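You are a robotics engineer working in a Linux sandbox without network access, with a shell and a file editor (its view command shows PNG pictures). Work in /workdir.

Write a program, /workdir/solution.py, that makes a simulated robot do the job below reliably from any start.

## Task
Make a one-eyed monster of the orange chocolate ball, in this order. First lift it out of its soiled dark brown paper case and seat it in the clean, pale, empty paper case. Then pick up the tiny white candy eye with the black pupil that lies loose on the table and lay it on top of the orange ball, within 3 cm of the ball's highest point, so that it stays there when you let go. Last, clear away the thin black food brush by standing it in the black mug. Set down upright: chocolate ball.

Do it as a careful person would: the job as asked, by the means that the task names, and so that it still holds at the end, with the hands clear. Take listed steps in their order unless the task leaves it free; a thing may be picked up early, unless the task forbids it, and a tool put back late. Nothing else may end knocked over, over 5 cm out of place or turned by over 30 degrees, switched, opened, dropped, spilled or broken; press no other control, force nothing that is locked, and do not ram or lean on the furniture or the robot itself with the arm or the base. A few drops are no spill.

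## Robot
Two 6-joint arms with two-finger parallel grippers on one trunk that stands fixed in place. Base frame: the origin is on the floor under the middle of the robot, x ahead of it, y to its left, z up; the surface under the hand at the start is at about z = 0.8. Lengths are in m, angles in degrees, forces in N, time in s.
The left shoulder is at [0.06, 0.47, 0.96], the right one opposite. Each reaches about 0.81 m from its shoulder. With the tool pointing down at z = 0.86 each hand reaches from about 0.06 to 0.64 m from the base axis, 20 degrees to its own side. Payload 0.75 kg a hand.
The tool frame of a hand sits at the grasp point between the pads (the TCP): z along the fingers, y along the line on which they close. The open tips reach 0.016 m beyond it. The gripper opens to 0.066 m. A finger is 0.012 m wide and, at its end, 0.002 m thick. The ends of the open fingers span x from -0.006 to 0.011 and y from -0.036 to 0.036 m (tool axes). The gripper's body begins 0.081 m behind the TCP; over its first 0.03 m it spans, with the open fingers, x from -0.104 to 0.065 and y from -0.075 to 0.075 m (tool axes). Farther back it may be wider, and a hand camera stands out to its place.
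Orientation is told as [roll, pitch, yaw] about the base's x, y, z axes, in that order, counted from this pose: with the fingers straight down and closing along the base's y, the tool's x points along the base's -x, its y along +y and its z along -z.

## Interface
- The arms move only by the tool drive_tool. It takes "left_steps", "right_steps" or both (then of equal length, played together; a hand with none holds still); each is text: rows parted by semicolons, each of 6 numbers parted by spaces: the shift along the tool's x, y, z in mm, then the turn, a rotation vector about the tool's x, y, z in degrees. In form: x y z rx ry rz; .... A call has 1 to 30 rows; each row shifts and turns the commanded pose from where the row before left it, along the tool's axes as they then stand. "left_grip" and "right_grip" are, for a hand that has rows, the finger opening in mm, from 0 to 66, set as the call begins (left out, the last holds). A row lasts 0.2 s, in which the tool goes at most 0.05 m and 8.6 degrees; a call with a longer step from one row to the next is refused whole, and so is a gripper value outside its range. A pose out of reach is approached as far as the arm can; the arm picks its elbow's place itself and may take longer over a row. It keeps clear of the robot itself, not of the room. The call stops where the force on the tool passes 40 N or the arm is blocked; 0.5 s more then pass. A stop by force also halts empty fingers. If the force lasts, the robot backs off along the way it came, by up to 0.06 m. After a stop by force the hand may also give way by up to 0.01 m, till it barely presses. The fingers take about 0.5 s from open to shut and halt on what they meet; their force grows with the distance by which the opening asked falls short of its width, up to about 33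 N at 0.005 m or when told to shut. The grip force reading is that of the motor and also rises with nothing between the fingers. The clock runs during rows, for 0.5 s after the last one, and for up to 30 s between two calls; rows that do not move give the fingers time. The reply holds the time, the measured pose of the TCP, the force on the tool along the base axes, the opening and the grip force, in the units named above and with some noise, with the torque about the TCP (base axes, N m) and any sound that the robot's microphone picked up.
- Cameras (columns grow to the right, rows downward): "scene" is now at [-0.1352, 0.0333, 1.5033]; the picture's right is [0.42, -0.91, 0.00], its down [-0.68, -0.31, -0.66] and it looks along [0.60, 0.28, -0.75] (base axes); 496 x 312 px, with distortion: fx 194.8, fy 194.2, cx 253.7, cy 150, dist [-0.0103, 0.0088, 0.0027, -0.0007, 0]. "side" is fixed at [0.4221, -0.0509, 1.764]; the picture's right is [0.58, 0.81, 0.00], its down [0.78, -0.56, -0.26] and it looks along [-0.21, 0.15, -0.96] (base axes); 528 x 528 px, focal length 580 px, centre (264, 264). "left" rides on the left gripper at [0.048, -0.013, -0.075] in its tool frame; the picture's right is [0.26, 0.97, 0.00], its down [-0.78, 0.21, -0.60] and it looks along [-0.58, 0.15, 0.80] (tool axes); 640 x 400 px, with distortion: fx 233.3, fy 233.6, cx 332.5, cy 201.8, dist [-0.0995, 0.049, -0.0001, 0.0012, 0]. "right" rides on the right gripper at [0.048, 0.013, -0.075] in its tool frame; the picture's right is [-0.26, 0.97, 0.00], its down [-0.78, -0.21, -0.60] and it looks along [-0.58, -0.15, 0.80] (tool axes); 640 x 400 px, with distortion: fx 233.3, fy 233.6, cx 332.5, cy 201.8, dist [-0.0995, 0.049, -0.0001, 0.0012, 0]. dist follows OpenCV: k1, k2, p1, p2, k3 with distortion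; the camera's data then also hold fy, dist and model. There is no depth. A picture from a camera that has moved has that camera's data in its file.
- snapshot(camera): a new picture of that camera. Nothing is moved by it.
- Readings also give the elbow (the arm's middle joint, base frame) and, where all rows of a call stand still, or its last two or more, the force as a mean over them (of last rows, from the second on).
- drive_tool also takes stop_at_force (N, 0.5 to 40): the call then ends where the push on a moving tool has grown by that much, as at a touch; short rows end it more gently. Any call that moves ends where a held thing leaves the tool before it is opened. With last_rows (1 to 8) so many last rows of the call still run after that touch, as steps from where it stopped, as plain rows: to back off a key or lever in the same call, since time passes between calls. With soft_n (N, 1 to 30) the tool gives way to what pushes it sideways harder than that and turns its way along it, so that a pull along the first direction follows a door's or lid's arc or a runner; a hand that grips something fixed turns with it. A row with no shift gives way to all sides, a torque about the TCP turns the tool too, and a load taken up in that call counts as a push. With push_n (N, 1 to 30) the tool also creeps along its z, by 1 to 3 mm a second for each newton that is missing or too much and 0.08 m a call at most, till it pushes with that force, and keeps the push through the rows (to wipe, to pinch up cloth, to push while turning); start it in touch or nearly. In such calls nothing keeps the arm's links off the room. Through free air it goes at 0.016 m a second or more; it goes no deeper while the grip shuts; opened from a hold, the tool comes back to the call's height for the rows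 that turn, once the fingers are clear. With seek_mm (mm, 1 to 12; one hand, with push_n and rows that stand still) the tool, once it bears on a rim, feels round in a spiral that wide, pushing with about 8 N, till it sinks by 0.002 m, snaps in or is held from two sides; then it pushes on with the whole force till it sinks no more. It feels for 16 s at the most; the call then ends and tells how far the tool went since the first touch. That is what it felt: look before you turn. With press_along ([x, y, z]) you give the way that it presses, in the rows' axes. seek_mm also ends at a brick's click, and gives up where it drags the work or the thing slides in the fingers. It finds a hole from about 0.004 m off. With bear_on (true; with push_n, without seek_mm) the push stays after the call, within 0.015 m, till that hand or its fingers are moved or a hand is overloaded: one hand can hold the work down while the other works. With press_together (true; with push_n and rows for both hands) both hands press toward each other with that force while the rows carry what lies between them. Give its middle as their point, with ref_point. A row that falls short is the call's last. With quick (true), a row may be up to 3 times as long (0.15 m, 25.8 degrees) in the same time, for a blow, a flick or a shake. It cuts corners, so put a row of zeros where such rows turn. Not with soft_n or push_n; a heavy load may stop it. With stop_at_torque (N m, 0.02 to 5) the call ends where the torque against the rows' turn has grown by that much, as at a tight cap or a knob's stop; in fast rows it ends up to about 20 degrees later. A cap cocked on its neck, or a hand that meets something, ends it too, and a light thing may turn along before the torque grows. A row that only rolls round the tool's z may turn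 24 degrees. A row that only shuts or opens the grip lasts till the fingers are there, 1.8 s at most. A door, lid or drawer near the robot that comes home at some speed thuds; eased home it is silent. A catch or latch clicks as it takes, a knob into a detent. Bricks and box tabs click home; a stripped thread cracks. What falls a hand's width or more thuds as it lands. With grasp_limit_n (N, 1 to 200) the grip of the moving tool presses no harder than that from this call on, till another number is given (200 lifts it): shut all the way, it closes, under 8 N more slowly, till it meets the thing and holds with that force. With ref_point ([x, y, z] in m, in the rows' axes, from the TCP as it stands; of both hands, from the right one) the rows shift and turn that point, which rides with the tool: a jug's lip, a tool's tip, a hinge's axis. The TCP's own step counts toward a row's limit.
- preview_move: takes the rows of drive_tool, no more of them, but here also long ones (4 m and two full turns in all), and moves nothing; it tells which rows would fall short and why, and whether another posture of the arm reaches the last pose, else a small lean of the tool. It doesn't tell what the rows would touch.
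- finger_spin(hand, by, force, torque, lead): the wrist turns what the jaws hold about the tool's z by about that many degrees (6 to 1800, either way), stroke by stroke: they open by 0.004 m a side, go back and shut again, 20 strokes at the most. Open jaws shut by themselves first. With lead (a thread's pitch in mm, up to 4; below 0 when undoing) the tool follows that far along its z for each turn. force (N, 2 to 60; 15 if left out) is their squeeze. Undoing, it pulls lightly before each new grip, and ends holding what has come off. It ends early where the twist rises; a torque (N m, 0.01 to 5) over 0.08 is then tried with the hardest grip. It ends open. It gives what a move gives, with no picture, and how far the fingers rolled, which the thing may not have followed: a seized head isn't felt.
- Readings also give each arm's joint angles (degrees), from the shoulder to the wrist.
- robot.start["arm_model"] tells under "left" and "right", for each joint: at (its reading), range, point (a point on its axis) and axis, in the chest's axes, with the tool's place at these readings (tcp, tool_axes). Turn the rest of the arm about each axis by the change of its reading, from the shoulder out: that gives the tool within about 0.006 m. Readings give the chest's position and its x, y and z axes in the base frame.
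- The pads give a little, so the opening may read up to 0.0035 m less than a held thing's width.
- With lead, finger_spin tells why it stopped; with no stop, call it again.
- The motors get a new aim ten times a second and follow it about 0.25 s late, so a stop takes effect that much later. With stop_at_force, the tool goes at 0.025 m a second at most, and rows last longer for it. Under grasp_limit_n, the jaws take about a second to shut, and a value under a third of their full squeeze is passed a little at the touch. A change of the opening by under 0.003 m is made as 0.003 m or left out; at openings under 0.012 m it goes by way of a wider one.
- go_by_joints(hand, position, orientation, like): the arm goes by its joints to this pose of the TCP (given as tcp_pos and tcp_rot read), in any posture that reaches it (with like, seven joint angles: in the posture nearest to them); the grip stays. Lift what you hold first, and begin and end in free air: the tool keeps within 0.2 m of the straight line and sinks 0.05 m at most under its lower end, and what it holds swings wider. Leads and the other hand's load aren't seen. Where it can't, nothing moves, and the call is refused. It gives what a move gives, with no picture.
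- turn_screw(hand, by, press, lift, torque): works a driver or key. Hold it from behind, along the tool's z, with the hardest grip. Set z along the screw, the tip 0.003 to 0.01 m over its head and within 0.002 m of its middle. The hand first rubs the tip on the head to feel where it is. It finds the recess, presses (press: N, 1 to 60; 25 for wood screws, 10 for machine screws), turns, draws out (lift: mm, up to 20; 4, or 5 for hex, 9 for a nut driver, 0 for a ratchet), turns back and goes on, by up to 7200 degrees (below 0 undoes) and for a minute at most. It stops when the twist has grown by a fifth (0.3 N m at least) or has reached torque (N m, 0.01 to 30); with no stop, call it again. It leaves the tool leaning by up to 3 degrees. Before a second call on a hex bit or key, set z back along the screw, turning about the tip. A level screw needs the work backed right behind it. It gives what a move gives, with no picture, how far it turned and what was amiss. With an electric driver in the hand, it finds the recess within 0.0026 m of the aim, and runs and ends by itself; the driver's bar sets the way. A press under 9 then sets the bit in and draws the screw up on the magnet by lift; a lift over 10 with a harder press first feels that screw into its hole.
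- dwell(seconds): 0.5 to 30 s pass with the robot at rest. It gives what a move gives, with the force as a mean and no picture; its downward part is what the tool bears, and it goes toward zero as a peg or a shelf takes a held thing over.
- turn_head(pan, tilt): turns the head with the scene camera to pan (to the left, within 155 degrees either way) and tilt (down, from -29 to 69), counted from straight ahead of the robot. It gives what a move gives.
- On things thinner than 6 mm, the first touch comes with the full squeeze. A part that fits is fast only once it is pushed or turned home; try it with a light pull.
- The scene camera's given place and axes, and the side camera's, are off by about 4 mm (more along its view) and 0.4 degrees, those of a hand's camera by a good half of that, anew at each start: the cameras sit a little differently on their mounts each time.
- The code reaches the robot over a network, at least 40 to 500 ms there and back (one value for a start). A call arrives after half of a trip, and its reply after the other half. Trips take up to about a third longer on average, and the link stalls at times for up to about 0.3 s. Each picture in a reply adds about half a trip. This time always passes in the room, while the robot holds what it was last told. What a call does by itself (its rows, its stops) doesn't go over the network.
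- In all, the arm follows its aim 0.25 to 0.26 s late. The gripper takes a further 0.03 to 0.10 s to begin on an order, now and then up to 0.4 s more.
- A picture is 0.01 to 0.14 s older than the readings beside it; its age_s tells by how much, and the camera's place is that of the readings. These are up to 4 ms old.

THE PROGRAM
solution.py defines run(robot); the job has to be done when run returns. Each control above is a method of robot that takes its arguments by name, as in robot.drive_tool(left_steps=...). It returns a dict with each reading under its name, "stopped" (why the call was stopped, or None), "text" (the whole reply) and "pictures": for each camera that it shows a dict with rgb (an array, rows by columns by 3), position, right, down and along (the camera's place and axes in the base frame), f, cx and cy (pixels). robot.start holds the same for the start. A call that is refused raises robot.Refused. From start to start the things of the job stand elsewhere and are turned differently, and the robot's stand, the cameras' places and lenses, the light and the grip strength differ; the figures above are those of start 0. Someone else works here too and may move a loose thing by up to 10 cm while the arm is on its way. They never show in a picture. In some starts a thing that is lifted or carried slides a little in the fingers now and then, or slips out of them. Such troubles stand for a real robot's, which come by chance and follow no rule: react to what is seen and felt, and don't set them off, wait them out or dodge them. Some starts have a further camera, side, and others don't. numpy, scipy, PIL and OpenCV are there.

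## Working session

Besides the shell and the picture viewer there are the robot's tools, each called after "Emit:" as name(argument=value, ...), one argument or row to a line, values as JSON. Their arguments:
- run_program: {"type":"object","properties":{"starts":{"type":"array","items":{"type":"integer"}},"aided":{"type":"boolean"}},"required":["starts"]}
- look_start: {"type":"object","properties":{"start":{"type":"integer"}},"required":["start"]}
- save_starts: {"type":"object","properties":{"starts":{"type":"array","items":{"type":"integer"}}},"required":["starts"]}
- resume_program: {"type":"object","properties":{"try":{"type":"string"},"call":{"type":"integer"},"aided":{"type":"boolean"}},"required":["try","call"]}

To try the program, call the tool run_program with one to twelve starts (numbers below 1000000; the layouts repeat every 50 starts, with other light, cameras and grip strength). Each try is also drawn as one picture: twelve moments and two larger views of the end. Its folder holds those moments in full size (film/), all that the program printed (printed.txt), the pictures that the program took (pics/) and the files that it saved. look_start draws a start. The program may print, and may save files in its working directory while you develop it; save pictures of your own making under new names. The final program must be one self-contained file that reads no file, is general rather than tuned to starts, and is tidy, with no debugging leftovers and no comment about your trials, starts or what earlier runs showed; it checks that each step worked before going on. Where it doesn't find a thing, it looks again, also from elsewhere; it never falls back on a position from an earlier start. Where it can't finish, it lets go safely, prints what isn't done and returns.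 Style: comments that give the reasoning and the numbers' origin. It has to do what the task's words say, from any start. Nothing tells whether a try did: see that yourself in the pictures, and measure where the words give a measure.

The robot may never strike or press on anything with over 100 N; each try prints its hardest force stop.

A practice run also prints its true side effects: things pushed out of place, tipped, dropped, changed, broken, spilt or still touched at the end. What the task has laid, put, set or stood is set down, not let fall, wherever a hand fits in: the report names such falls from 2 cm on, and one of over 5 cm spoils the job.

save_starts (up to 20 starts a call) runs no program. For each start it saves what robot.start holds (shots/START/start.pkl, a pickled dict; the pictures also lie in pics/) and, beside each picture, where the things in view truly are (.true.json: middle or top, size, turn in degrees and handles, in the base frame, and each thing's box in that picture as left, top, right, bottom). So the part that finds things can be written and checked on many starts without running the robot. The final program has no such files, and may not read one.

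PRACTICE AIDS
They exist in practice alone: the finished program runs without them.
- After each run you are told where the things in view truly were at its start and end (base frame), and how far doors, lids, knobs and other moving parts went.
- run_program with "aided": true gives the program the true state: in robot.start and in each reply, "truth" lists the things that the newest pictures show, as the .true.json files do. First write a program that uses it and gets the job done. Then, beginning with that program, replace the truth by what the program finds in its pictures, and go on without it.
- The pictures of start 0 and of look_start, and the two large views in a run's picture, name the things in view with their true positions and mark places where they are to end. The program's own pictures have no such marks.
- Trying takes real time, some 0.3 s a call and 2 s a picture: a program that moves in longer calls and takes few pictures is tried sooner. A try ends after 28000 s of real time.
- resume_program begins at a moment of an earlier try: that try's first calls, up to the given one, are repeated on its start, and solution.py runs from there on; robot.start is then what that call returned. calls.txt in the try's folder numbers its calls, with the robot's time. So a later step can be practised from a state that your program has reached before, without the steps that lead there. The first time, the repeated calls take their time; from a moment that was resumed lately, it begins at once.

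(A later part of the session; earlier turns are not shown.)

View /workdir/pics/a.png

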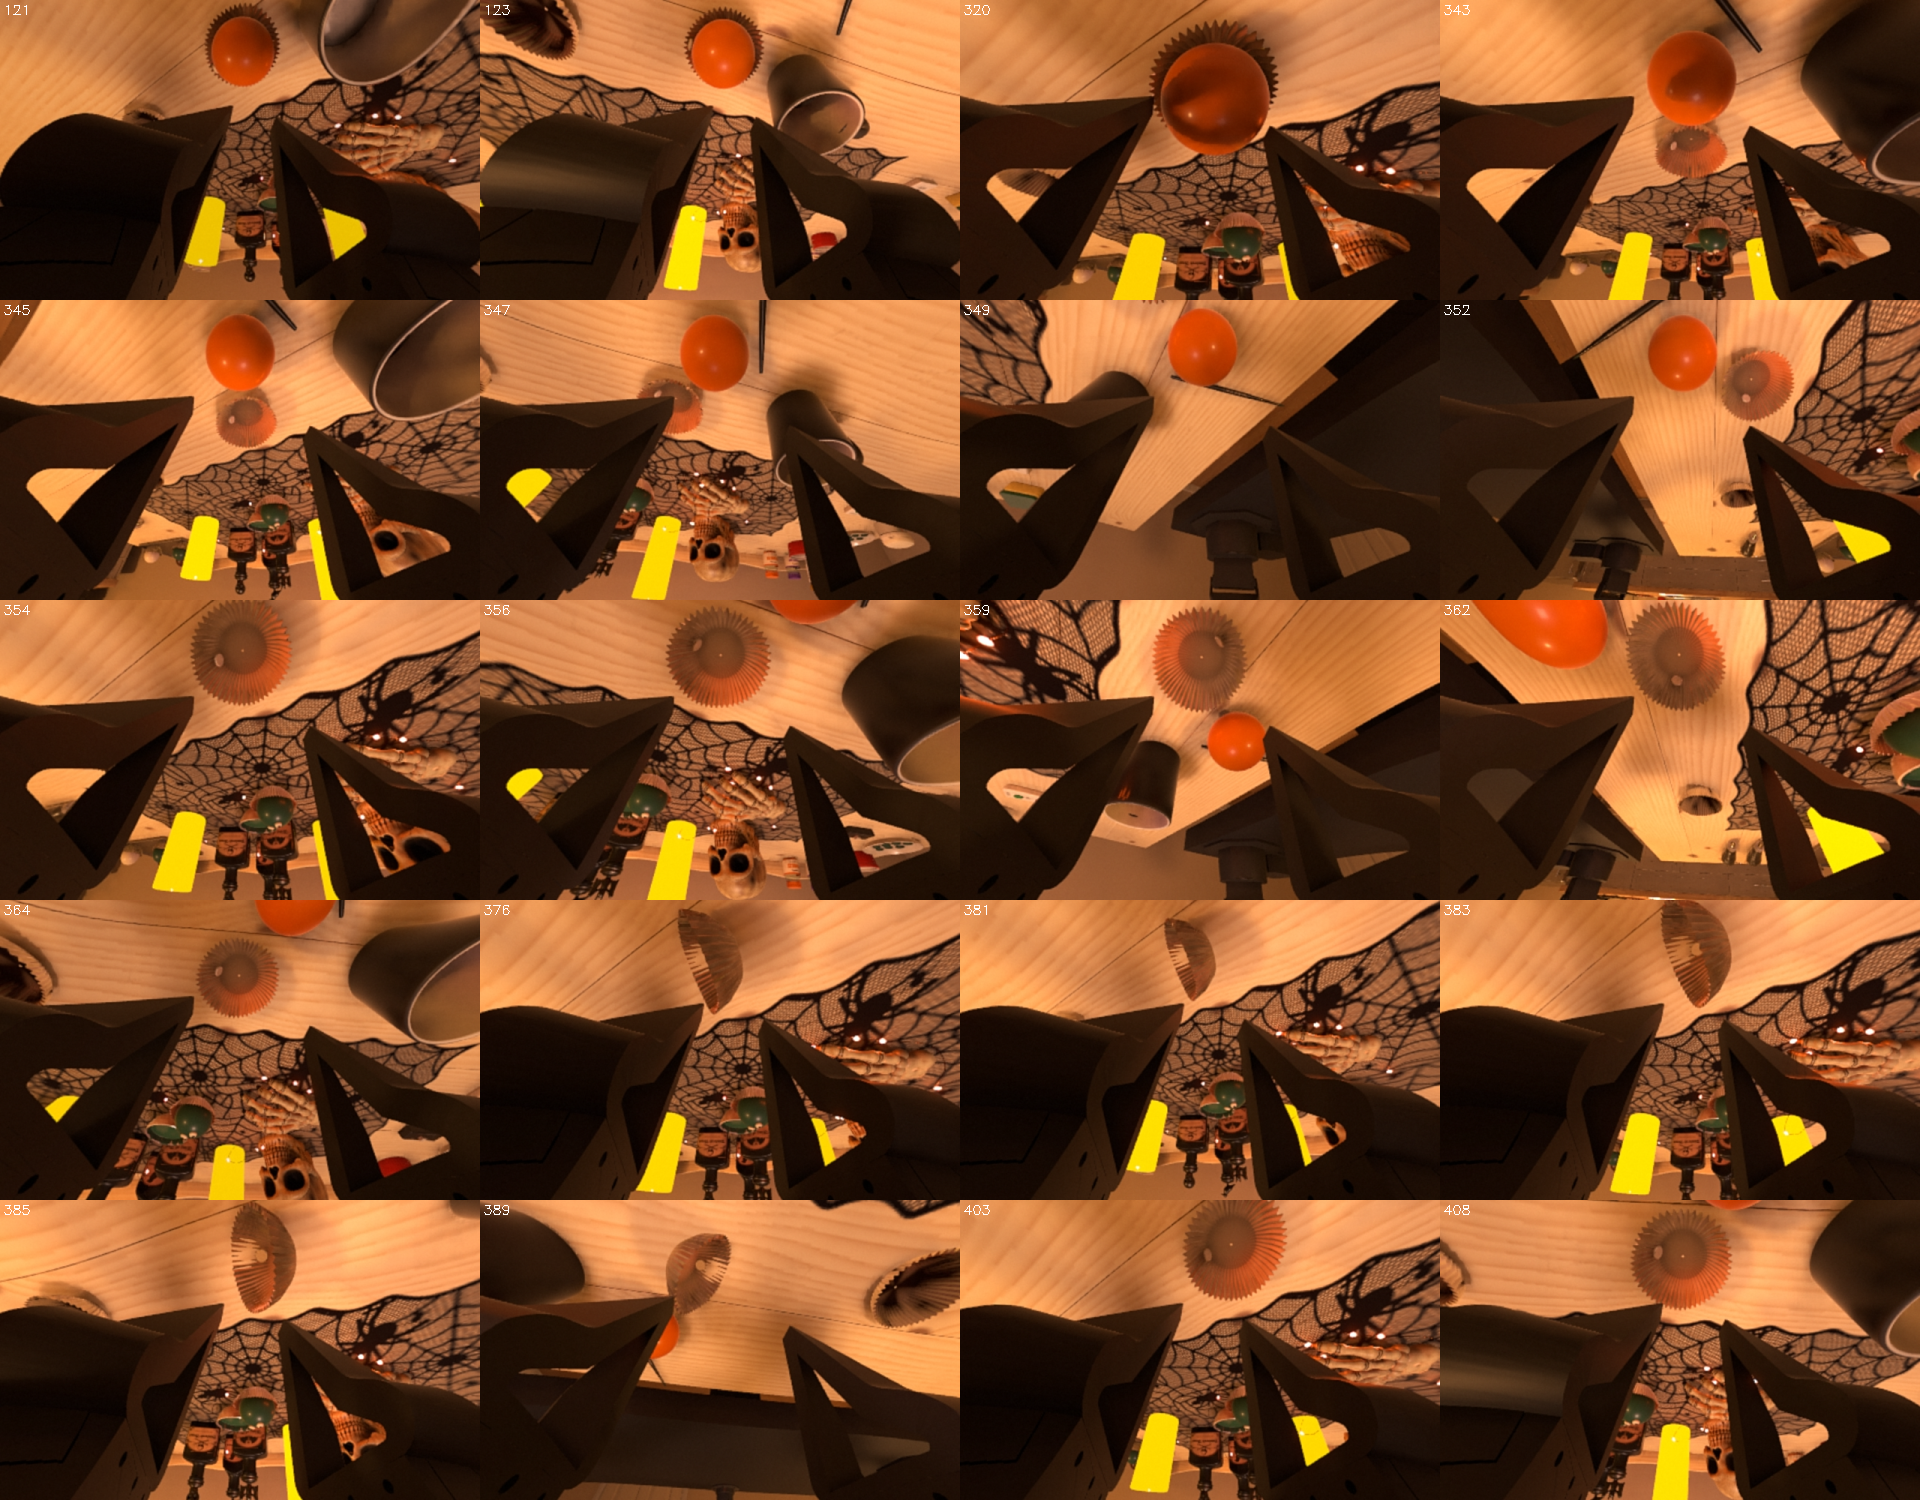

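```bash
cd /workdir && for f in x3.py x5.py x6.py x8.py; do echo "== $f"; cat $f; done; sed -n 1,132p src/b_const.py | grep -n -i 'case\|eye\|ball' 
```

```text
== x3.py


# test hook: the first DROPS carries let the eye fall on purpose
_carry = Job.carry_low
def _drop(self, arm, tip, tool):
    k = self.__dict__.setdefault('drops', 0)
    if k >= 2:
        return _carry(self, arm, tip, tool)
    self.drops += 1
    rng = np.random.default_rng(int(abs(tip[0] * 1e6)) + k)
    way = unit(at_height(arm.pose()[0] - tip, 0)) @ rot(UP * rng.uniform(-0.6, 0.6))
    self.hover(arm, tip + rng.uniform(0.02, 0.06) * way + 0.004 * UP, tool)
    arm.grip(24); arm.grip(0)
    raise Trouble('TEST drop')
Job.carry_low = _drop
== x5.py

def EXP(job):
    arm = job.hold.arm
    def say(t): print(t, arm.opening, arm.squeeze, 1000 * arm.pose()[0], [(np.round(1000*np.array(t['centre']),1), t['tilt']) for t in last[0].get('truth', []) if t['name'] == 'candy eye'])
    last = [{}]
    take = arm.take
    def take2(r): last[0] = r; take(r)
    arm.take = take2
    arm.send([arm.aim] * 2); say('start')
    aim = 1000 * arm.opening + arm.squeeze / 16 - 0.75
    print('aim', aim)
    arm.send([arm.aim] * 4, **{arm.side + '_grip': aim, 'grasp_limit_n': 200}); say('relaxed')
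    print(last[0]['text'][:200].replace('\n', ' | '))
    arm.send([arm.aim] * 4); say('wait')
    arm.rise(0.012); say('up')
    arm.send([arm.aim] * 4); say('wait')
== x6.py


# test hook: the first carry lays the eye in a tight place
_carry = Job.carry_low
def _lay(self, arm, tip, tool):
    if self.__dict__.setdefault('lays', 0):
        return _carry(self, arm, tip, tool)
    self.lays += 1
    room = self.room; rng = np.random.default_rng(int(abs(tip[0] * 1e6)))
    for _ in range(400):
        spot = at_height((room.at['mug'] if rng.random() < 0.8 else room.at['ball']) + rng.uniform(0.05, 0.11) * heading(rng.uniform(-3.1, 3.1)), TABLE)
        room.daring = 0.014
        m, t = best(o for lean in LEANS[:5] for o in room.grasps(arm, spot + 0.004 * UP, lean, flat_grasp, AJAR))
        if m < -5 or m > -0.3: continue
        room.daring = 0.0
        if any(best(room.grasps(a, spot, lean, flat_grasp, AJAR))[0] > -5 for a in self.arms for lean in LEANS[::2]): continue
        break
    room.daring = 0.014
    print('TEST lay', spot, m)
    self.hover(arm, stand_off(flat_grasp(spot, t), t), t)
    arm.slide(flat_grasp(spot, t) + 0.012 * UP, t)
    arm.lower(flat_grasp(spot, t) + 0.003 * UP, t, 0)
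    self.let_go(spot + EYE_H * UP)
    room.daring = 0.0
    raise Trouble('TEST laid')
Job.carry_low = _lay
Job.stow_brush = lambda self: (_ for _ in ()).throw(Done())
== x8.py

import sys; sys.path.insert(0, "/workdir")

import old50
_new = {k: getattr(Job, k) for k in ('search_eye', 'take_eye', 'clear_case')}
import types
for _k in _new:
    _f = getattr(old50.Job, _k)
    _g = dict(globals()); _g['find_blots'] = old50.find_blots
    setattr(Job, _k, types.FunctionType(_f.__code__, _g, _k, _f.__defaults__))
_survey = Worker.survey
def _survey2(self):
    _survey(self); self.true_knots = list(self.room.knots); self.room.knots = self.room.knots + self.old_knots
_nb = Worker.new_blots
def _nb2(self, view, zone=ZONE):
    if not self.surveyed:
        self.old_knots = getattr(self, 'old_knots', []) + [p for _, p in old50.find_blots(view)]
    return _nb(self, view, zone)
Worker.survey, Worker.new_blots = _survey2, _nb2
def EXP(job):
    for k, f in _new.items(): setattr(Job, k, f)
    job.room.knots = job.true_knots
    print(len(job.room.knots), 'knots')
    print(job.achieve(job.place_eye, job.eye_is_on_ball, ("mug", "ball")))
5:BALL_R = 0.032
6:BALL_Z = TABLE + 0.033          # its middle, when it rests on a case's paper floor
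8:FOOT_TILT = 2 * np.arctan(FOOT_R / BALL_R)      # tipped over, it rests on its side and the foot's edge
9:CASE_R = 0.0385                 # middle of the pleated rim
10:CASE_Z = TABLE + 0.029
12:CASES = ("clean case", "soiled case")
13:EYE_H = 0.004
14:EYE_R = 0.0053
38:AJAR = 24                               # mm; leaves the eye and the brush 7 mm of play on either side
39:BALL_SQUEEZE, EYE_SQUEEZE, BRUSH_SQUEEZE = 16, 8, 20
98:    """Axes tilted every way from upright, by up to most; a step is 1 mm on the ball."""
```

```bash
cd /workdir && cat src/h_work.py
```

```text
# ---------------------------------------------------------------- moving, looking and holding

# Fingertip poses of the left hand (x, y, z, yaw, lean in degrees) from which its camera covers
# its half of the zone; the right hand's are mirrored. They differ enough to tell the joints'
# errors apart, and keep 65 mm above the mug, since the arm isn't calibrated yet.
SURVEY = [(0.30, 0.35, 1.00, 0, -12), (0.28, 0.15, 0.99, -20, -15), (0.35, 0.15, 1.00, 5, -6),
          (0.41, 0.21, 0.98, -20, 0), (0.42, 0.13, 0.97, -50, 25), (0.36, 0.27, 0.96, 10, 25),
          (0.46, 0.35, 0.97, -65, 5)]
PARK = (0.30, 0.45, 1.05, 0, 0)
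MIRROR_Y = 0.05     # the middle of the things

# In tool axes, from a hand's camera through the band of its picture that the fingers leave free.
SIGHT = unit(np.array([-0.12, 0, 0.99]))

FINDERS = {"mug": find_mugs, "ball": find_balls, "clean case": find_cases, "eye": find_eyes,
           "brush": find_brushes}

# What a hand holds, and the pose and the openings (held, in m, and open, in mm) of its grasp.
Hold = collections.namedtuple("Hold", "arm name place tip tool width mm")


def agreed(sights):
    """Of (score, place, view), the group on one spot with the highest sum, the clearest last.

    What merely looks like a thing from one side isn't seen there from the others.
    """
    groups = [[sight for sight in sights if apart(middle_of(sight[1]), middle_of(place)) < MOVED]
              for _, place, _ in sights]
    group = max(groups, key=lambda group: sum(sight[0] for sight in group), default=[])
    return sorted(group, key=lambda sight: sight[0])


def posture(arm, x, y, z, yaw, lean):
    return arm.joints(np.array([x, MIRROR_Y + arm.sign * (y - MIRROR_Y), z]),
                      attitude(np.radians(arm.sign * yaw), np.radians(lean)))


def parked(arm):
    return np.abs(posture(arm, *PARK) - arm.q).max() < np.radians(5)


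class Worker:
    """Both arms and the head, with what they know of the room."""

    def __init__(self, robot):
        self.robot, self.room, self.hold = robot, Room(), None
        self.surveyed = self.troubled = False
        self.arms = [Arm(robot, "right"), Arm(robot, "left")]
        self.head_shift = np.zeros(3)       # the head camera's true place less its stated one

    # ------------------------------------------------------------ getting about

    def travel(self, arm, goal):
        """Go by the joints, 35 mm a row, with the arm raised at the shoulder no more than needed."""
        points = np.vstack([hand_points(arm.opening), arm.load])

        def gap(q):
            return self.room.clearance(*arm.pose(q), points)

        if gap(goal) < -0.005 - self.room.daring:
            raise Trouble("there is no room for the %s hand" % arm.side)
        # Off the table, and out of a case or the mug, the only way is up. The ball goes up by 50 mm,
        # so that it still clears the rims if it slides down in the fingers.
        lift, with_ball = [arm.q], self.hold is not None and self.hold[:2] == (arm, "ball")
        for floor in (TABLE + (0.072 if with_ball else 0.018), TABLE + 0.06, SAFE_Z):
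            while len(lift) < 16 and (gap(lift[-1]) < 0 or arm.pose(lift[-1])[0][2] < floor):
                lift.append(arm.upward(0.01 * len(lift))[-1])
            start = lift[-1]
            between, pace = np.linspace(start, goal, 7), 0.035
            # A ball that slips out rolls on as the hand went, so it is carried straight and slowly.
            if with_ball:
                pace = 0.016
                with contextlib.suppress(Trouble):
                    between = [start] + arm.line(*arm.pose(goal), 0.02, start)
            enough = min(0.02, gap(start), gap(goal)) - 0.002
            # A load is kept low, so that a slip is a short fall; else the way leads over anything.
            lowest = min(arm.pose(start)[0][2], arm.pose(goal)[0][2]) if self.hold else SAFE_Z
            for height in np.arange(lowest, 1.2, 0.012):
                marks = np.array([start] + [arm.raised(q, height) for q in between] + [goal])
                gone = np.r_[0, np.cumsum(np.abs(np.diff(marks, axis=0) * LEVERS).max(1))]
                stops = np.linspace(0, gone[-1], int(gone[-1] / pace) + 2)[1:]
                path = np.column_stack([np.interp(stops, gone, joint) for joint in marks.T])
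                if all(arm.leeway(q) > -np.radians(3.5) and gap(q) >= enough for q in path):
                    return arm.follow(lift[1:] + list(path))
        raise Trouble("the %s arm finds no free way" % arm.side)

    def park(self, arm):
        if not parked(arm):
            self.travel(arm, posture(arm, *PARK))

    def hands_are_clear(self):
        return not self.hold and all(map(parked, self.arms))

    def hover(self, arm, tip, tool):
        """Bring one hand to a pose in free air, with the other out of its way."""
        self.park(self.arms[arm is self.arms[0]])
        goal = arm.joints(tip, tool)
        if goal is None:
            raise Trouble("the %s arm doesn't reach" % arm.side)
        self.travel(arm, goal)

    # ------------------------------------------------------------ looking

    def survey(self):
        """Calibrate on a round of pictures of the table, and find the things in them."""
        room, views = self.room, []
        for arm in self.arms:
            arm.jump(posture(arm, *PARK))
        for arm in self.arms:
            own = []
            for pose in SURVEY:
                self.travel(arm, posture(arm, *pose))
                own.append(arm.look())
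            self.park(arm)
            calibrate_mount(arm, own)
            views += own
        calibrate_joints(self.arms, views)
        self.robot.turn_head(pan=5, tilt=52)
        head = self.head_view()
        room.front, room.seat = table_front(head), "soiled case"
        for name in FINDERS:
            room.lost[name] = np.array([0.36, MIRROR_Y, TABLE])
            sights = [(*sight, view) for view in views for sight in self.find(name, view)]
            for _, place, view in agreed(sights):
                self.note(name, place, view)
            print("# found", name, 1000 * room.at.get(name, UP).ravel())  # DEV
        room.knots = [place for view in views for _, place in self.new_blots(view)
                      if apart(place, room.at.get("eye", UP)) > MOVED]
        shifts = [room.at[name] - place for name in ("ball", "clean case", "mug") if name in room.at
                  for _, place in self.find(name, head, around(room.at[name], 0.03))[:1]]
        self.head_shift = np.median(shifts, 0) * [1, 1, 0] if shifts else np.zeros(3)
        self.surveyed = True
        print("# head", 1000 * np.array(shifts).ravel(), room.front)  # DEV

    def find(self, name, view, zone=ZONE):
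        """A finder's sights, less those beyond the table's edge and those on other things."""
        others = {"mug": (), "clean case": ("mug", "soiled case"),
                  "eye": ("mug", "ball") + CASES}.get(name, ("mug",))
        return [(score, place) for score, place in FINDERS[name](view, zone)
                if middle_of(place)[0] > self.room.front - 0.012
                and not self.room.covers(middle_of(place), view, others)]

    def new_blots(self, view, zone=ZONE):
        """The blots on the table itself that aren't known yet."""
        room = self.room
        for name in {"mug", *CASES} & set(room.at):
            for z in np.arange(room.at[name][2], TABLE + 0.01, -0.02):
                view.hide(at_height(room.at[name], z), MUG_R + 0.003 * (name == "mug"))
        return [(score, place) for score, place in find_blots(view, zone)
                if place[0] > room.front and all(apart(place, knot) > 0.008 for knot in room.knots)]

    def note(self, name, place, view):
        self.room.note(name, place)
        if name == "mug":
            self.room.handle &= handle_places(place, view)

    def head_view(self):
        view = View(self.robot.snapshot(camera="scene")["pictures"]["scene"])
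        view.place += self.head_shift
        for arm in self.arms:
            arm.mask_links(view)
        return view

    def sight(self, name, view):
        """Where a view shows a thing that may have been moved by 10 cm, or None."""
        before = self.room.at[name]
        places = [place for _, place in self.find(name, view, around(middle_of(before), 0.14))]
        if name in ("ball", "eye", "clean case") and not places:
            places = [place for _, place in FINDERS[name](view, around(before, MOVED), wary=False)]
        if name == "brush" and not places and any(      # with neither end in sight it can't be traced
                brush_nearby(view, first + BRUSH_GRIP * unit(last - first), unit(last - first)) is not None
                for first, last in (before, before[::-1])):
            places = [before]
        print("# sight", name, [1000 * (place - before).ravel() for place in places])  # DEV
        # A part of the brush doesn't always tell which end is which.
        either_way = places + [place[::-1] for place in places if name == "brush"]
        return ([place for place in either_way if apart(place, before) < MOVED] + places + [None])[0]

    def measure(self, name, view):
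        """Note where a view shows a thing that should be in it. If it has moved, plans are void."""
        before, place = self.room.at[name], self.sight(name, view)
        if place is None:
            raise self.room.lose(name)
        self.note(name, place, view)
        if apart(place, before) > MOVED:
            raise Trouble("the %s has moved" % name)
        return place

    def watch_mug(self):
        """The mug is tall enough to be in a hand's way, so the head checks on it where it can."""
        view, mug = self.head_view(), self.room.at["mug"]
        place, contrast = self.sight("mug", view), mug_contrast(view, mug)
        print("# mug contrast", contrast)  # DEV
        # In place its foot has a contrast of 0.7 or more, 40 mm off one of 0.5 or less.
        if contrast < 0.55 or (place is not None and 2 * MOVED < apart(place, mug) and not contrast > 0.7):
            self.room.note("mug", mug if place is None else place)
            raise self.room.lose("mug")

    def view_of(self, spot, distance=0.25, yaw=None):
        """A picture with a spot in the band that the fingers leave free, 7 degrees off their line.

        It is taken from about that yaw, else from the side of a shoulder; None if no hand can.
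        """
        options = []
        for arm, lean, turn in itertools.product(self.arms, (10, 25, 40), (0, -30, 30)):
            facing = arm.bearing(spot) if yaw is None else np.radians(yaw)
            tool = attitude(facing + np.radians(turn), np.radians(lean))
            tip = spot - tool @ (distance * SIGHT + arm.lens_place)
            merit = self.room.merit(arm, [(tip, tool)], hand_points(arm.opening))
            options.append((merit - lean / 100 - abs(turn) / 500 - apart(tip, arm.pose()[0]) / 3,
                            arm, tip, tool))
        merit, arm, tip, tool = best(options)
        if merit > -5:
            with contextlib.suppress(Trouble):
                self.hover(arm, tip, tool)
                return arm.look()
        return None

    def views_of(self, spot, distance):
        """Pictures of a spot from several sides, each taken only when it is asked for."""
        return filter(None, (self.view_of(spot, distance, yaw) for yaw in (None, 0, 110, -110)))

    def scan(self, hint):
        """Pictures of a place, and then outward from it over all of the zone."""
        yield from self.views_of(hint, 0.22)
        # The free band covers 0.12 by 0.3 m of the table; each place comes into several pictures.
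        spots = level_grid(np.add(ZONE, [0.04, 0, 0.06, 0]), hint[2], 0.08)[:, ::2].reshape(-1, 3)
        yield from filter(None, map(self.view_of, sorted(spots, key=lambda spot: apart(spot, hint))))

    def search(self, name):
        for view in self.scan(at_height(self.room.lost[name], MUG_Z if name == "mug" else TABLE)):
            for _, place in self.find(name, view):
                print("# search", name, _, 1000 * place.ravel())  # DEV
                return self.note(name, place, view)
        raise Missing("the %s is nowhere to be seen" % name)

    # ------------------------------------------------------------ holding

    def pick_up(self, arm, name, newtons, widths, load):
        """Shut the open jaws on a thing; load is its outline, from the tips in tool axes."""
        mm = arm.mm
        arm.grip(0, newtons)
        if arm.opening > widths[1]:     # their friction on the table may have stalled them
            arm.grip(0, newtons + 12)
        print("# grip", name, arm.opening, arm.squeeze)  # DEV
        if not widths[0] < arm.opening < widths[1]:
            arm.grip(mm)
            arm.rise(0.045)
            raise self.room.lose(name)
        self.hold = Hold(arm, name, self.room.at.pop(name), *arm.pose(), arm.opening, mm)
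        arm.load = load

    def still_held(self):
        return self.hold.arm.opening > 0.6 * self.hold.width

    def check_hold(self):
        if not self.still_held():
            raise Trouble("the %s has slipped out" % self.hold.name)

    def ball_in_hand(self, view):
        """Where a hand's picture shows the ball between the fingers, in tool axes; else None."""
        tip, tool = view.arm.pose()
        way, share = fit_ball(view, tip - 0.005 * tool[:, 2] - view.place)
        held = (view.place + way - tip) @ tool
        print("# in hand", 1000 * held, view.opening, share)  # DEV
        return held if share > 0.3 and np.linalg.norm(held) < 0.02 else None

    def let_go(self, place, name=None):
        """Open the jaws, note where (and as what) the thing should now be, and draw the hand back."""
        hold, arm = self.hold, self.hold.arm
        for _ in range(3):
            tip = arm.pose()[0]
            arm.grip(hold.mm)
            if arm.opening > hold.mm / 1000 - 0.0018:
                self.hold, arm.load = None, np.empty((0, 3))
                if place is not None:
                    self.room.note(name or hold.name, place)
                arm.rise(0.045)
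                if hold.name != "ball" or self.ball_in_hand(arm.look()) is None:
                    return
                arm.slide(tip, step=0.006, free=False)      # its case is wedged on the fingers
            # Higher up there is more room. The gripper may also have left out a change of under
            # 3 mm; a firmer grip makes the change larger.
            self.hold = hold
            arm.grip(0, BALL_SQUEEZE + 8)
            arm.rise(0.004)
        raise Trouble("the fingers don't come free")

    def put_back(self, aside=False):
        """Set the held thing down where it was taken, or next to there if need be or if told so."""
        hold, arm, options = self.hold, self.hold.arm, []
        points = np.vstack([hand_points(hold.mm / 1000), arm.load])
        points = points[(hold.tip + points @ hold.tool.T)[:, 2] > TABLE + 0.008]
        own = [name for name in self.room.on_spot(hold.place) if name in CASES]
        for shift in [*0.09 * circle(12)] + ([] if aside else [np.zeros(3), *0.05 * circle(8)]):
            poses = [(hold.tip + shift + z * UP, hold.tool) for z in (0, 0.05)]
            merit = self.room.merit(arm, poses, points, () if shift.any() else own)
            if not shift.any() or np.min(hold.place[..., 0]) + shift[0] > self.room.front + 0.02:
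                options.append((merit - 40 * np.linalg.norm(shift), shift))
        _, shift = best(options)
        tip = hold.tip + shift
        if apart(arm.pose()[0], tip) > 0.005:
            # Up first: the load may be down in a case that is no longer counted on.
            arm.rise(max(tip[2] + 0.05 - arm.pose()[0][2], 0))
            self.hover(arm, tip + 0.05 * UP, hold.tool)
        self.check_hold()
        arm.lower(tip + 0.004 * UP, hold.tool, 0.016)    # it may have slid down in the fingers
        if hold.name == "ball":     # at full depth the fingers would jam in a case as they open
            arm.lower(arm.pose()[0] + 0.004 * UP, hold.tool, past=0)
        self.let_go(hold.place + shift)

    def recover(self):
        """After trouble: put back what is held, and get both hands clear."""
        if self.hold:
            arm = self.hold.arm
            arm.send([arm.aim] * 3)     # time for the jaws to shut if they are empty
            if self.still_held():
                self.put_back()
            else:
                name, tip = self.hold.name, arm.pose()[0]
                # The hand has gone on by some 50 mm since the thing fell.
                back = self.hold.tip - tip
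                self.room.lost[name] = tip + back * 0.05 / max(np.linalg.norm(back), 0.05)
                if name == "ball":
                    self.room.foot, self.room.upright = -UP, False
                self.let_go(None)
        for arm in self.arms:
            if arm.pose()[0][2] < TABLE + 0.04:
                arm.rise(0.045)
            self.park(arm)
            arm.jump(posture(arm, *PARK))
```

```bash
cd /workdir && sed -n 1,234p src/i_job.py
```

```text
# ---------------------------------------------------------------- the job

BRUSH_LEAN = np.radians(22)     # in the mug, where it then has 17 mm of play all round
LEANS = np.radians(range(10, 60, 5))    # at more, the gripper's body would meet the table


def ball_cost(lean, tilt):
    """A small lean leaves the hand more room. From 20 degrees on, the ball would tip over."""
    return 0.6 * lean + (tilt / np.radians(12)) ** 2


def eye_cost(lean, tilt):
    """Beyond a lean of 20 degrees the pads barely reach the eye's rim; it may land a little tilted."""
    return 0.6 * lean + 3 * max(lean - np.radians(20), 0) + (tilt / np.radians(22)) ** 2


def ball_grasp(ball, tool):
    """The tips reach 6.5 mm past the ball's middle; any deeper, they would meet the case's wall."""
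    return ball + tool @ [-0.001, 0, 0.0065]


def flat_grasp(base, tool):
    """The tips' lowest corners are level with a flat thing's base, and short of its middle.

    The pads' edges slope up from there, so what they cover 1 mm above the table has its middle
    2.4 mm ahead of the corners at a lean of 10 degrees, and 0.5 mm at 35.
    """
    edge = np.copysign(1, tool[2, 0]) * tool[:, 0]
    return base + TIP_HALF * edge - (0.0032 - 0.0048 * edge[2]) * unit(at_height(edge, 0))


class Job(Worker):
    """The three steps. Each has a check that goes by a fresh picture."""

    def cornered(self, name):
        """No grasp has room. Unless the mug has gone meanwhile, the next may pass closer by things."""
        self.watch_mug()
        self.room.daring = min(self.room.daring + 0.004, 0.012)
        return Trouble("neither hand can take the %s to its place" % name)

    def plan_transfer(self, name, start, end, grasp, mm, cost, base=-UP):
        """The arm and the two tool axes for taking a thing, whose base faces this way, to end.

        cost is given the hand's lean at start and the thing's tilt at end.
        """
        room, options = self.room, []
        for arm in self.arms:
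            picks = [pick for lean in LEANS for pick in room.grasps(arm, start, lean, grasp, mm, [name])]
            puts = [best(room.grasps(arm, end, lean, grasp, mm, [name])) for lean in LEANS]
            options += [(0.8 * min(first, last) + 0.1 * (first + last)
                         - cost(lean_of(pick), tilt_of(put @ pick.T @ base)), arm, pick, put)
                        for first, pick in picks for last, put in puts if min(first, last) > -5]
        if not options:
            raise self.cornered(name)
        merit, arm, pick, put = best(options)  # DEV
        print("# plan", name, arm.side, np.degrees(lean_of(pick)), merit, round(np.degrees(lean_of(put))), round(np.degrees(tilt_of(put @ pick.T @ base))))  # DEV
        return best(options)[1:]

    def inspect(self, arm, name, tip, tool, mm):
        """Measure a thing from where the hand stands off before it goes to tip."""
        self.hover(arm, stand_off(tip, tool), tool)
        if arm.mm != mm:
            arm.grip(mm)
        place = self.measure(name, arm.look())
        self.watch_mug()
        return place

    def deliver(self, name, go_to, find):
        """Take the held thing to another, and follow if that has been moved meanwhile.

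        go_to brings the hand to the noted place and returns the tool axes for it; find gives
        the place that the hand's camera shows there, or None.
        """
        room, hold = self.room, self.hold
        for _ in range(4):
            before = room.at[name]
            tool = go_to(before)
            self.check_hold()
            place = find(before)
            if place is not None and apart(place, before) < MOVED:
                return place, tool
            if place is None:
                place = self.sight(name, self.head_view())
            if place is None:       # the arm may hide it from the head
                self.hover(hold.arm, hold.tip + 0.045 * UP, hold.tool)
                place = self.sight(name, self.head_view())
            if place is None:
                raise room.lose(name)
            room.note(name, place)
        raise room.lose(name)

    # ------------------------------------------------------------ the ball

    def move_ball(self, aside=False):
        """Take the ball to the clean case, or turn it upright in there, or set it aside from there."""
        room = self.room
        seat = at_height(room.at["clean case"], BALL_Z)
        arm, pick, put = self.plan_transfer("ball", room.at["ball"], seat, ball_grasp, FULL_OPEN,
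                                            ball_cost, room.foot)
        if room.seat != "clean case":
            self.inspect(arm, "clean case", ball_grasp(seat, put), put, FULL_OPEN)
        ball = self.inspect(arm, "ball", ball_grasp(room.at["ball"], pick), pick, FULL_OPEN)
        # 20 mm higher the jaws have 4 mm of play, and the ball's size gives its distance to 1 mm.
        arm.slide(ball_grasp(ball, pick) + 0.02 * UP, pick, within=0.0015)
        ball = self.measure("ball", arm.look())
        tip = ball_grasp(ball, pick)
        arm.slide(tip + 0.018 * UP, pick, within=0.001)
        arm.slide(tip, pick, step=0.004, free=False)
        print("# miss", 1000 * (tip - arm.pose()[0]) @ pick)  # DEV
        if np.linalg.norm(tip - arm.pose()[0]) > 0.005:
            raise Trouble("the fingers haven't got round the ball")
        seat = at_height(room.at["clean case"], BALL_Z)
        held, foot = (ball - arm.pose()[0]) @ pick * [1, 0, 1], room.foot @ pick
        skin = BALL_R * np.vstack([UP, -UP, circle(8), 0.7 * (circle(8) - UP), 0.7 * (circle(8) + UP)]) @ pick
        self.pick_up(arm, "ball", BALL_SQUEEZE, (0.058, 0.0655), held + skin)
        room.seat = None
        if aside:
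            return self.put_back(aside)

        def look_at_hand():
            """Note where the ball is between the fingers, for it may slide; the picture without it."""
            view, (tip, tool) = arm.look(), arm.pose()
            shown = self.ball_in_hand(view)
            if shown is not None:
                held[:], arm.load = shown, shown + skin
            view.hide(tip + tool @ held, BALL_R)
            return view

        def go_to(case):
            # 22 mm above the rims a slip is a short fall, and the ball has room to slide in the fingers.
            _, tool = best(room.grasps(arm, at_height(case, BALL_Z), lean_of(put), ball_grasp, FULL_OPEN))
            self.hover(arm, at_height(case, BALL_Z + 0.050) - tool @ held, tool)
            return tool

        def find(case):
            rhythm, place = find_pleats(look_at_hand(), case)
            print("# pleats", rhythm, 1000 * (place - case))  # DEV
            if rhythm < 0.24:       # a rim that the ball half hides has 0.3 or more, wood up to 0.2
                return None
            # Half a rim is good to 3 mm; within that, the earlier look at all of it counts.
            return case if apart(place, case) < 0.003 else place

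        seen = True
        if not room.upright:
            seen, foot = self.see_foot(seat + 0.09 * UP, held, foot)
            _, put = best((merit - ball_cost(0, tilt_of(tool @ foot)) - 99 * (merit < -5), tool)
                          for lean in LEANS
                          for merit, tool in room.grasps(arm, seat, lean, ball_grasp, FULL_OPEN))
            print("# foot", foot, np.degrees(lean_of(put)), np.degrees(tilt_of(put @ foot)))  # DEV
        case, put = self.deliver("clean case", go_to, find)
        room.note("clean case", case)
        seat = at_height(case, BALL_Z)
        arm.slide(seat + 0.016 * UP - put @ held, put, step=0.008, within=0.003)
        look_at_hand()
        # Seated, it would take the fingertips 4 mm into the case, where they can wedge in the
        # pleats. So they stop that short, and 2 mm more for what the arm's height may be off.
        if arm.lower(seat + 0.006 * UP - put @ held, put, past=0):
            arm.lower(arm.pose()[0] + 0.004 * UP, put, past=0)
        self.let_go(seat)
        # Within 15 degrees it drops onto its foot; else it may roll on, but keeps the direction.
        tilt = tilt_of(put @ foot)
        room.upright = seen and tilt < np.radians(15)
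        room.foot = rot(max(tilt, FOOT_TILT) * heading(np.arctan2(*(put @ foot)[1::-1]) - np.pi / 2)) @ -UP
        if tilt < np.radians(15):
            room.foot = -UP

    def see_foot(self, place, held, guess):
        """Show the held ball to the other hand: whether its foot was seen, and its way in tool axes."""
        room, arm = self.room, self.hold.arm
        other = self.arms[arm is self.arms[0]]

        def poses(hand, offset):
            """The ways in which a hand can have place at an offset from its tips."""
            points = np.vstack([hand_points(hand.opening), hand.load])
            tools = [attitude(hand.bearing(place) + np.radians(turn), np.radians(lean))
                     for turn in range(-75, 76, 15) for lean in range(20, 111, 10)]
            return [(place - tool @ offset, tool) for tool in tools
                    if room.merit(hand, [(place - tool @ offset, tool)], points) > 0.2]

        # Each pair of poses in which the hands face each other shows one side of the ball.
        pairs = [(-(seeing[1] @ SIGHT) @ shown[1], shown, seeing) for shown, seeing in
                 itertools.product(poses(arm, held), poses(other, 0.2 * SIGHT + other.lens_place))
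                 if shown[1][:, 2] @ seeing[1][:, 2] < 0.2]
        ways = tilts(np.pi, 0.25)[..., 2]
        chance = np.exp(3 * ways @ guess) * np.sinc(np.arccos(ways[:, 2]) / np.pi)    # evens out the grid
        for _ in range(4 if pairs else 0):
            _, side, shown, seeing = best((chance @ (ways @ pair[0] > 0.72), *pair) for pair in pairs)
            self.hover(arm, *shown)
            self.check_hold()
            self.travel(other, other.joints(*seeing))
            view = other.look()
            way, share = fit_ball(view, place - view.place)
            clearness, foot = find_foot(view, view.place + way)
            print("# see foot", np.degrees([np.arccos(side @ guess), lean_of(shown[1]), lean_of(seeing[1])]), share, clearness, np.degrees(tilt_of(foot)))  # DEV
            if share > 0.3 and clearness > 0.25:    # shadows and highlights reach 0.2
                return True, foot @ arm.pose()[1]
            chance *= np.where(ways @ side > 0.72, 0.1, 1)
        return False, unit(chance @ ways)

    def find_seat(self):
        """See which case the ball is in, if any, after it has been set down or has fallen."""
        room = self.room
        for view in self.views_of(room.at["ball"], 0.18):
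            ball = self.measure("ball", view)
            view.hide(ball, BALL_R)
            rhythm, case = find_pleats(view, ball)
            print("# seated", rhythm, 1000 * (case - ball), ball[2])  # DEV
            # The case leaves the ball 4 mm of play. Lace, too, stays under this much rhythm.
            if rhythm > 0.32 and apart(case, ball) < 0.008:
                room.seat = min(CASES, key=lambda name: apart(room.at[name], ball))
                return room.note("ball", ball)
        room.seat, ball = "table", room.at["ball"]
        # On the table it needs 70 mm from a case's axis, so a case that was nearer has been moved.
        if apart(room.at["soiled case"], ball) < 0.07:
            room.at["soiled case"] = at_height(ball + 0.07 * unit(room.at["soiled case"] - ball), CASE_Z)
        if apart(room.at["clean case"], ball) < 0.065:
            raise room.lose("clean case")

    def seat(self):
        if self.room.seat is None:
            self.find_seat()
        return self.room.seat

    def ball_is_seated(self):
        return self.seat() == "clean case" and self.room.upright

    # ------------------------------------------------------------ the eye

    def search_eye(self):
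        """Find the eye wherever it has rolled to, and however it lies."""
        room, blots = self.room, []
        hint = at_height(room.lost["eye"], TABLE)
        cases = sorted(CASES, key=lambda case: apart(room.at[case], hint))
        for view in itertools.chain(self.scan(hint), *(self.look_under(case, hint) for case in cases)):
```

```bash
cd /workdir && cat src/f2_eye.py; sed -n 150,309p src/d_arm.py
```

```text
# ---------------------------------------------------------------- finding the eye

def find_pupils(view, zone, z, wary):
    """Dark dots of the pupil's size at height z as (clearness, place), the clearest first.

    A dot is clear if it is much darker than the darkest spot on a ring round it, and, to a wary
    look, that spot little darker than the ring's mean: lines and crossings of the lace fail at this.
    """
    grid = level_grid(zone, z, PUPIL_R / 5)
    plan, valid = view.plan(view.grey, grid)
    plan, kernel = blur(plan, 1.2) * valid, ring(8)
    darkest = cv2.erode(plan, kernel, borderValue=0)
    mean = cv2.filter2D(plan, -1, kernel / kernel.sum()) + 1
    # A dot has to be 3 px across, and on something light: shadows take away up to two thirds.
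    valid &= np.linalg.norm(grid - view.place, axis=-1) < view.f * PUPIL_R / 1.4
    valid &= mean > 0.22 * view.wood()
    clearness = valid * (darkest - plan - wary * (mean - darkest)) / mean
    dots = []
    for r, c in peaks(clearness, 0.14, 10):
        window = np.s_[r - 7:r + 8, c - 7:c + 8]
        weight = np.maximum(darkest[r, c] + plan[r, c] - 2 * plan[window], 0) * disc(7)
        place = np.tensordot(weight, grid[window], 2) / weight.sum()
        # Threads that run outward from the dot count against it.
        dots.append((clearness[r, c] - 3 * wary * view.threads(place, 0.008), place))
    # On the lace, the dark behind the dome breaks the ring. But there its near side is, all along,
    # lighter than what lies round it, which that of no crossing is.
    cells = tuple(peaks(cv2.erode(valid.astype(np.uint8), disc(8)) * (1 - plan / mean), 0.15, 10).T)
    if cells[0].size:
        places, grey = grid[cells], blur(view.grey, 0.6)
        near = np.arctan2(*(view.place - places).T[1::-1])[:, None] + np.radians(np.arange(-105, 106, 15))
        arc = view.sample(grey, places[:, None] + 0.0039 * heading(near))
        ground = np.percentile(view.sample(grey, places[:, None] + 0.009 * circle(32)), 75, axis=1)
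        dots += zip(np.minimum((arc.min(1) - plan[cells]) / arc.mean(1), 2 * (arc.min(1) / ground - 0.95)),
                    places)
    return sorted((dot for dot in dots if dot[0] > 0.14), key=lambda dot: -dot[0])


def find_backs(view, zone, z, wary):
    """Even, pale discs of the eye's size at height z as (clearness, place), the clearest first."""
    step = 0.0008
    grid = level_grid(np.add(zone, [-0.011, 0.011, -0.011, 0.011]), z, step)
    rgb, valid = view.plan(view.rgb, grid)
    red, green, blue = np.moveaxis(blur(rgb, 0.8) + 5, -1, 0)
    pale = np.log(green + 2 * blue) - 0.6 * np.log(red)     # sugar has a tenth more of it than wood
    inner, outer, beyond = (np.array([np.roll(pale, -np.round(radius / step * way[:2]).astype(int), (0, 1))
                                      for way in circle(12)]) for radius in (0.0036, 0.007, 0.0104))
    rise = np.clip(inner - outer, -0.1, 0.12)
    # A patch of light on the wood goes on fading beyond the edge, and a highlight is uneven.
    fading, uneven = np.clip(outer - beyond, 0, 0.1).mean(0), np.vstack([inner, pale[None]]).std(0)
    clearness = rise.mean(0) - uneven - (rise.std(0) + fading + uneven) * (1 if wary else 0.3)
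    clearness *= cv2.erode(valid.astype(np.uint8), disc(10 if wary else 4), borderValue=0)
    clearness *= in_zone(grid, zone) & (np.linalg.norm(grid - view.place, axis=-1) < 0.3)
    clearness *= red + green > 0.3 * view.wood()
    backs = [(6 * clearness[r, c], grid[r, c]) for r, c in peaks(clearness * ~orange(rgb), 0.025, 10)]
    # A cell of the lace is a pale disc, too, but a fainter one than the eye would be there.
    return [(score, place) for score, place in backs
            if score > 0.35 or not wary or view.threads(place, 0.016) < 0.06]


def find_eyes(view, zone=ZONE, z=TABLE + EYE_H, wary=True):
    """The eye by its pupil or by its white back, which is faint in this light; the clearest first.

    Where it is known to be, there is no need to be wary, which a finger's shadow would spoil.
    """
    sights = find_pupils(view, zone, z, wary) + find_backs(view, zone, z, wary)
    return sorted(sights, key=lambda sight: -sight[0])


def find_blots(view, zone):
    """Small dark blots as (clearness, place): knots in the wood, but also an eye on its edge.

    The light has to curve up in every direction, which it doesn't at a line or at a shadow's edge.
    The eye's shaded face gives 0.04 to 0.12, the wood's grain under 0.02.
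    """
    grid, size = level_grid(zone, TABLE + EYE_H, 0.001), 2.3
    plan, valid = view.plan(view.grey, grid)
    (xx, xy), (_, yy) = map(np.gradient, np.gradient(blur(np.log(plan), size)))
    clearness = size ** 2 * (xx + yy - np.hypot(xx - yy, 2 * xy)) / 2
    clearness *= cv2.erode(valid.astype(np.uint8), disc(4), borderValue=0)
    clearness *= (np.linalg.norm(grid - view.place, axis=-1) < 0.32) & (plan > 0.25 * view.wood())
    return [(clearness[r, c], grid[r, c]) for r, c in peaks(clearness, 0.03, 10)
            if view.threads(grid[r, c], 0.012) < 0.03]


def eye_on_ball(view, ball):
    """(clearness, place) of the likeliest eye up to 40 degrees, or 25 mm, from a ball's top.

    Whichever way up it lies, it has a ring of white, with a share of green to red that is higher
    by 0.15 to 0.3 than the orange round it. A highlight is smaller, and adds under 0.1.
    """
    axes = tilts(np.radians(40))
    places, rims = ball + (BALL_R + EYE_H) * axes[..., 2], circle(16) @ axes.transpose(0, 2, 1)
    share = (view.rgb[..., 1] + 5) / (view.rgb[..., 0] + 5)
    white, skin = (view.sample(share, places[:, None] + radius * rims) for radius in (0.0038, 0.009))
    clearness = np.percentile(white, 20, axis=1) - np.percentile(skin, 60, axis=1)
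    facing = (unit(view.place - places) * axes[..., 2]).sum(1) > 0.4
    return best(zip(clearness * facing * view.shows(places), places))


        tcp, tool = self.chain.pose(aim)
        for goal in aims:
            end, end_tool = self.chain.pose(goal)
            parts = int(max(np.linalg.norm(end - tcp) / 0.045,
                            np.linalg.norm(rotvec(tool.T @ end_tool)) / np.radians(7.8))) + 1
            for q in np.linspace(aim, goal, parts + 1)[1:]:
                end, end_tool = self.chain.pose(q)
                row = np.r_[tool.T @ (end - tcp) * 1000, np.degrees(rotvec(tool.T @ end_tool))]
                rows.append((" ".join("%.4f" % value for value in row), q))
                tcp, tool = end, end_tool
            aim = goal
        for first in range(0, len(rows), 30):
            part = rows[first:first + 30]
            reply = self.robot.drive_tool(
                **{self.side + "_steps": "; ".join(text for text, _ in part)}, **options)
            self.take(reply)
            self.aim = part[-1][1].copy()
            if reply["stopped"]:
                self.aim = self.q.copy()
                raise Trouble("the %s arm was stopped: %s" % (self.side, reply["stopped"]))

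    def band(self, q):
        return BAND + SAG * apart(self.chain.walk(q)[2][4], self.chain.shoulder) + self.learnt

    def follow(self, path, free=True):
        """Go along joint waypoints, one a row, with each joint's aim led by its friction band.

        With free false the hand may touch something, so nothing is learnt about the bands.
        """
        last, lead, aims = self.q, self.aim - self.q, []
        way = np.zeros(6, int)
        for q in path:
            # A step that moves the tips by under 0.5 mm isn't worth crossing a band for.
            moving = np.abs(q - last) * LEVERS > 0.0005
            way = np.where(moving, np.sign(q - last), way).astype(int)
            lead = np.choose(way + 1, [self.band(q)[0], lead, self.band(q)[1]])
            if not aims:
                aims.append(last + lead)    # take up the slack first, so that all start together
            last = np.where(moving, q, last)
            aims.append(last + lead)
        self.send(aims + aims[-1:] * 2)     # two still rows let the joints come to rest
        if free:
            miss = np.clip(last - self.q, -np.radians(1), np.radians(1))
            self.learnt += LEARNING * miss * [way < 0, way > 0]

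    def line(self, tip, tool, step, start=None):
        """Joint waypoints for a straight move of the fingertips, step apart."""
        here, now = self.pose(start)
        turn = rotvec(tool @ now.T)
        count = int(max(np.linalg.norm(tip - here) / step, np.linalg.norm(turn) / np.radians(6))) + 1
        path = []
        for part in np.arange(1, count + 1) / count:
            turned = rot(turn * part) @ now
            q = self.chain.solve(here + (tip - here) * part - turned @ self.tip, turned)
            if q is None or self.leeway(q - self.offsets) < -np.radians(3.5):
                raise Trouble("the %s arm can't go straight there" % self.side)
            path.append(q - self.offsets)
        return path

    def slide(self, tip, tool=None, step=0.012, within=None, free=True):
        """Move straight; with within, correct until the fingertips are that near."""
        tool = self.pose()[1] if tool is None else tool
        self.follow(self.line(tip, tool, step), free)
        for _ in range(3 if within else 0):
            if np.linalg.norm(self.pose()[0] - tip) < within:
                break
            self.follow(self.line(tip, tool, step), free)

    def lower(self, tip, tool, past=0.012, touch=0.0018):
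        """Go down to 4 mm above tip, then 2 mm at a time to past below it; True if held up before.

        With its joints on their bands' edges the hand follows such a step to 0.5 mm, so a lag of
        2 mm is a touch, of 2 to 3 N. Higher up than expected, it may be slack and has to be greater.
        """
        self.slide(tip + 0.004 * UP, tool, step=0.004, free=False)
        aim, lag = None, 0.0
        for _ in range(16):
            here, now = self.pose()
            step = min(here[2] - tip[2] + past, 0.002)
            if step < 0.0005:
                break
            change = self.line(here - step * UP, now, 1)[-1] - self.q
            if aim is None:     # the joints that do most of the work have their slack taken up
                edges = self.q + self.band(self.q)
                aim = np.where(np.abs(change) * LEVERS < step / 2, self.aim, np.where(
                    change > 0, np.maximum(self.aim, edges[1]), np.minimum(self.aim, edges[0])))
            aim = aim + change
            self.send([aim] * 3)
            z = self.pose()[0][2]
            lag = 0.0 if here[2] - z > 0.7 * step else lag + step - max(here[2] - z, 0)
            print("# touch", 1000 * (self.pose()[0] - tip), 1000 * lag)  # DEV
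            if here[2] - z < step / 2 and lag > touch + np.clip(z - tip[2] - 0.001, 0, 0.003):
                # Ease off to 1 mm: else the fingers would drag, or sink when they let go.
                self.send([aim - change * (lag - 0.001) / step] * 2)
                return True
        return False

    def raised(self, q, z):
        """These joints, with the arm lifted at the shoulder until the tips are about at z."""
        tip = self.pose(q)[0]
        return q - np.eye(6)[1] * max(z - tip[2], 0) / apart(tip, self.chain.shoulder)

    def upward(self, height):
        """Waypoints straight up, or by the shoulder alone if the wrist is at a stop."""
        tip, tool = self.pose()
        try:
            return self.line(tip + height * UP, tool, 0.006)
        except Trouble:
            return [self.raised(self.q, tip[2] + height)]

    def rise(self, height):
        """Go up slowly and without learning: the fingers may be touching something."""
        self.follow(self.upward(height), free=False)

    def grip(self, mm, newtons=200):
        """Set the opening, and wait until the jaws stand still."""
        self.mm = mm
        self.send([self.aim] * 4, **{self.side + "_grip": mm, "grasp_limit_n": newtons})
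        for _ in range(5):
            before = self.opening
            if abs(before - mm / 1000) < 0.001:
                break
            self.send([self.aim] * 2)
            if abs(self.opening - before) < 0.0003:
                break

    # ------------------------------------------------------------ the hand camera

    def mount(self, view, q):
        tip, tool = self.pose(q)
        view.place, view.axes = tip + tool @ self.lens_place, tool @ self.lens_axes

    def look(self):
        view = View(self.robot.snapshot(camera=self.side)["pictures"][self.side])
        view.arm, view.q, view.opening = self, self.q.copy(), self.opening
        self.mount(view, self.q)
        self.mask_fingers(view)
        self.view = view
        return view

    def mask_links(self, view):
        """Blank out the arm in the head's picture: its links are 60 mm thick, its hand 110 mm."""
        _, shoulder, elbow, _, wrist, _ = self.chain.walk(self.q + self.offsets)[2]
        tip, tool = self.pose()
        for first, last, radius in ((shoulder, elbow, 0.03), (elbow, wrist, 0.03),
                                    (wrist, tip - 0.05 * tool[:, 2], 0.055)):
            for point in np.linspace(first, last, 14):
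                view.hide(point, radius)

    def mask_fingers(self, view):
        """Blank out the fingers, as far back as the camera sees them."""
        tip, tool = self.pose(view.q)
        view.free[:] = 1
        for corners in finger_corners(view.opening, (0.0, 0.08)):
            edges = np.linspace(corners[:, None], corners[None], 9).reshape(-1, 3)
            pixels = np.clip(view.pixels(tip + edges @ tool.T), -2000, 2000)
            cv2.fillConvexPoly(view.free, cv2.convexHull(pixels.astype(np.int32)), 0)
        view.free = cv2.erode(view.free, disc(4))
```

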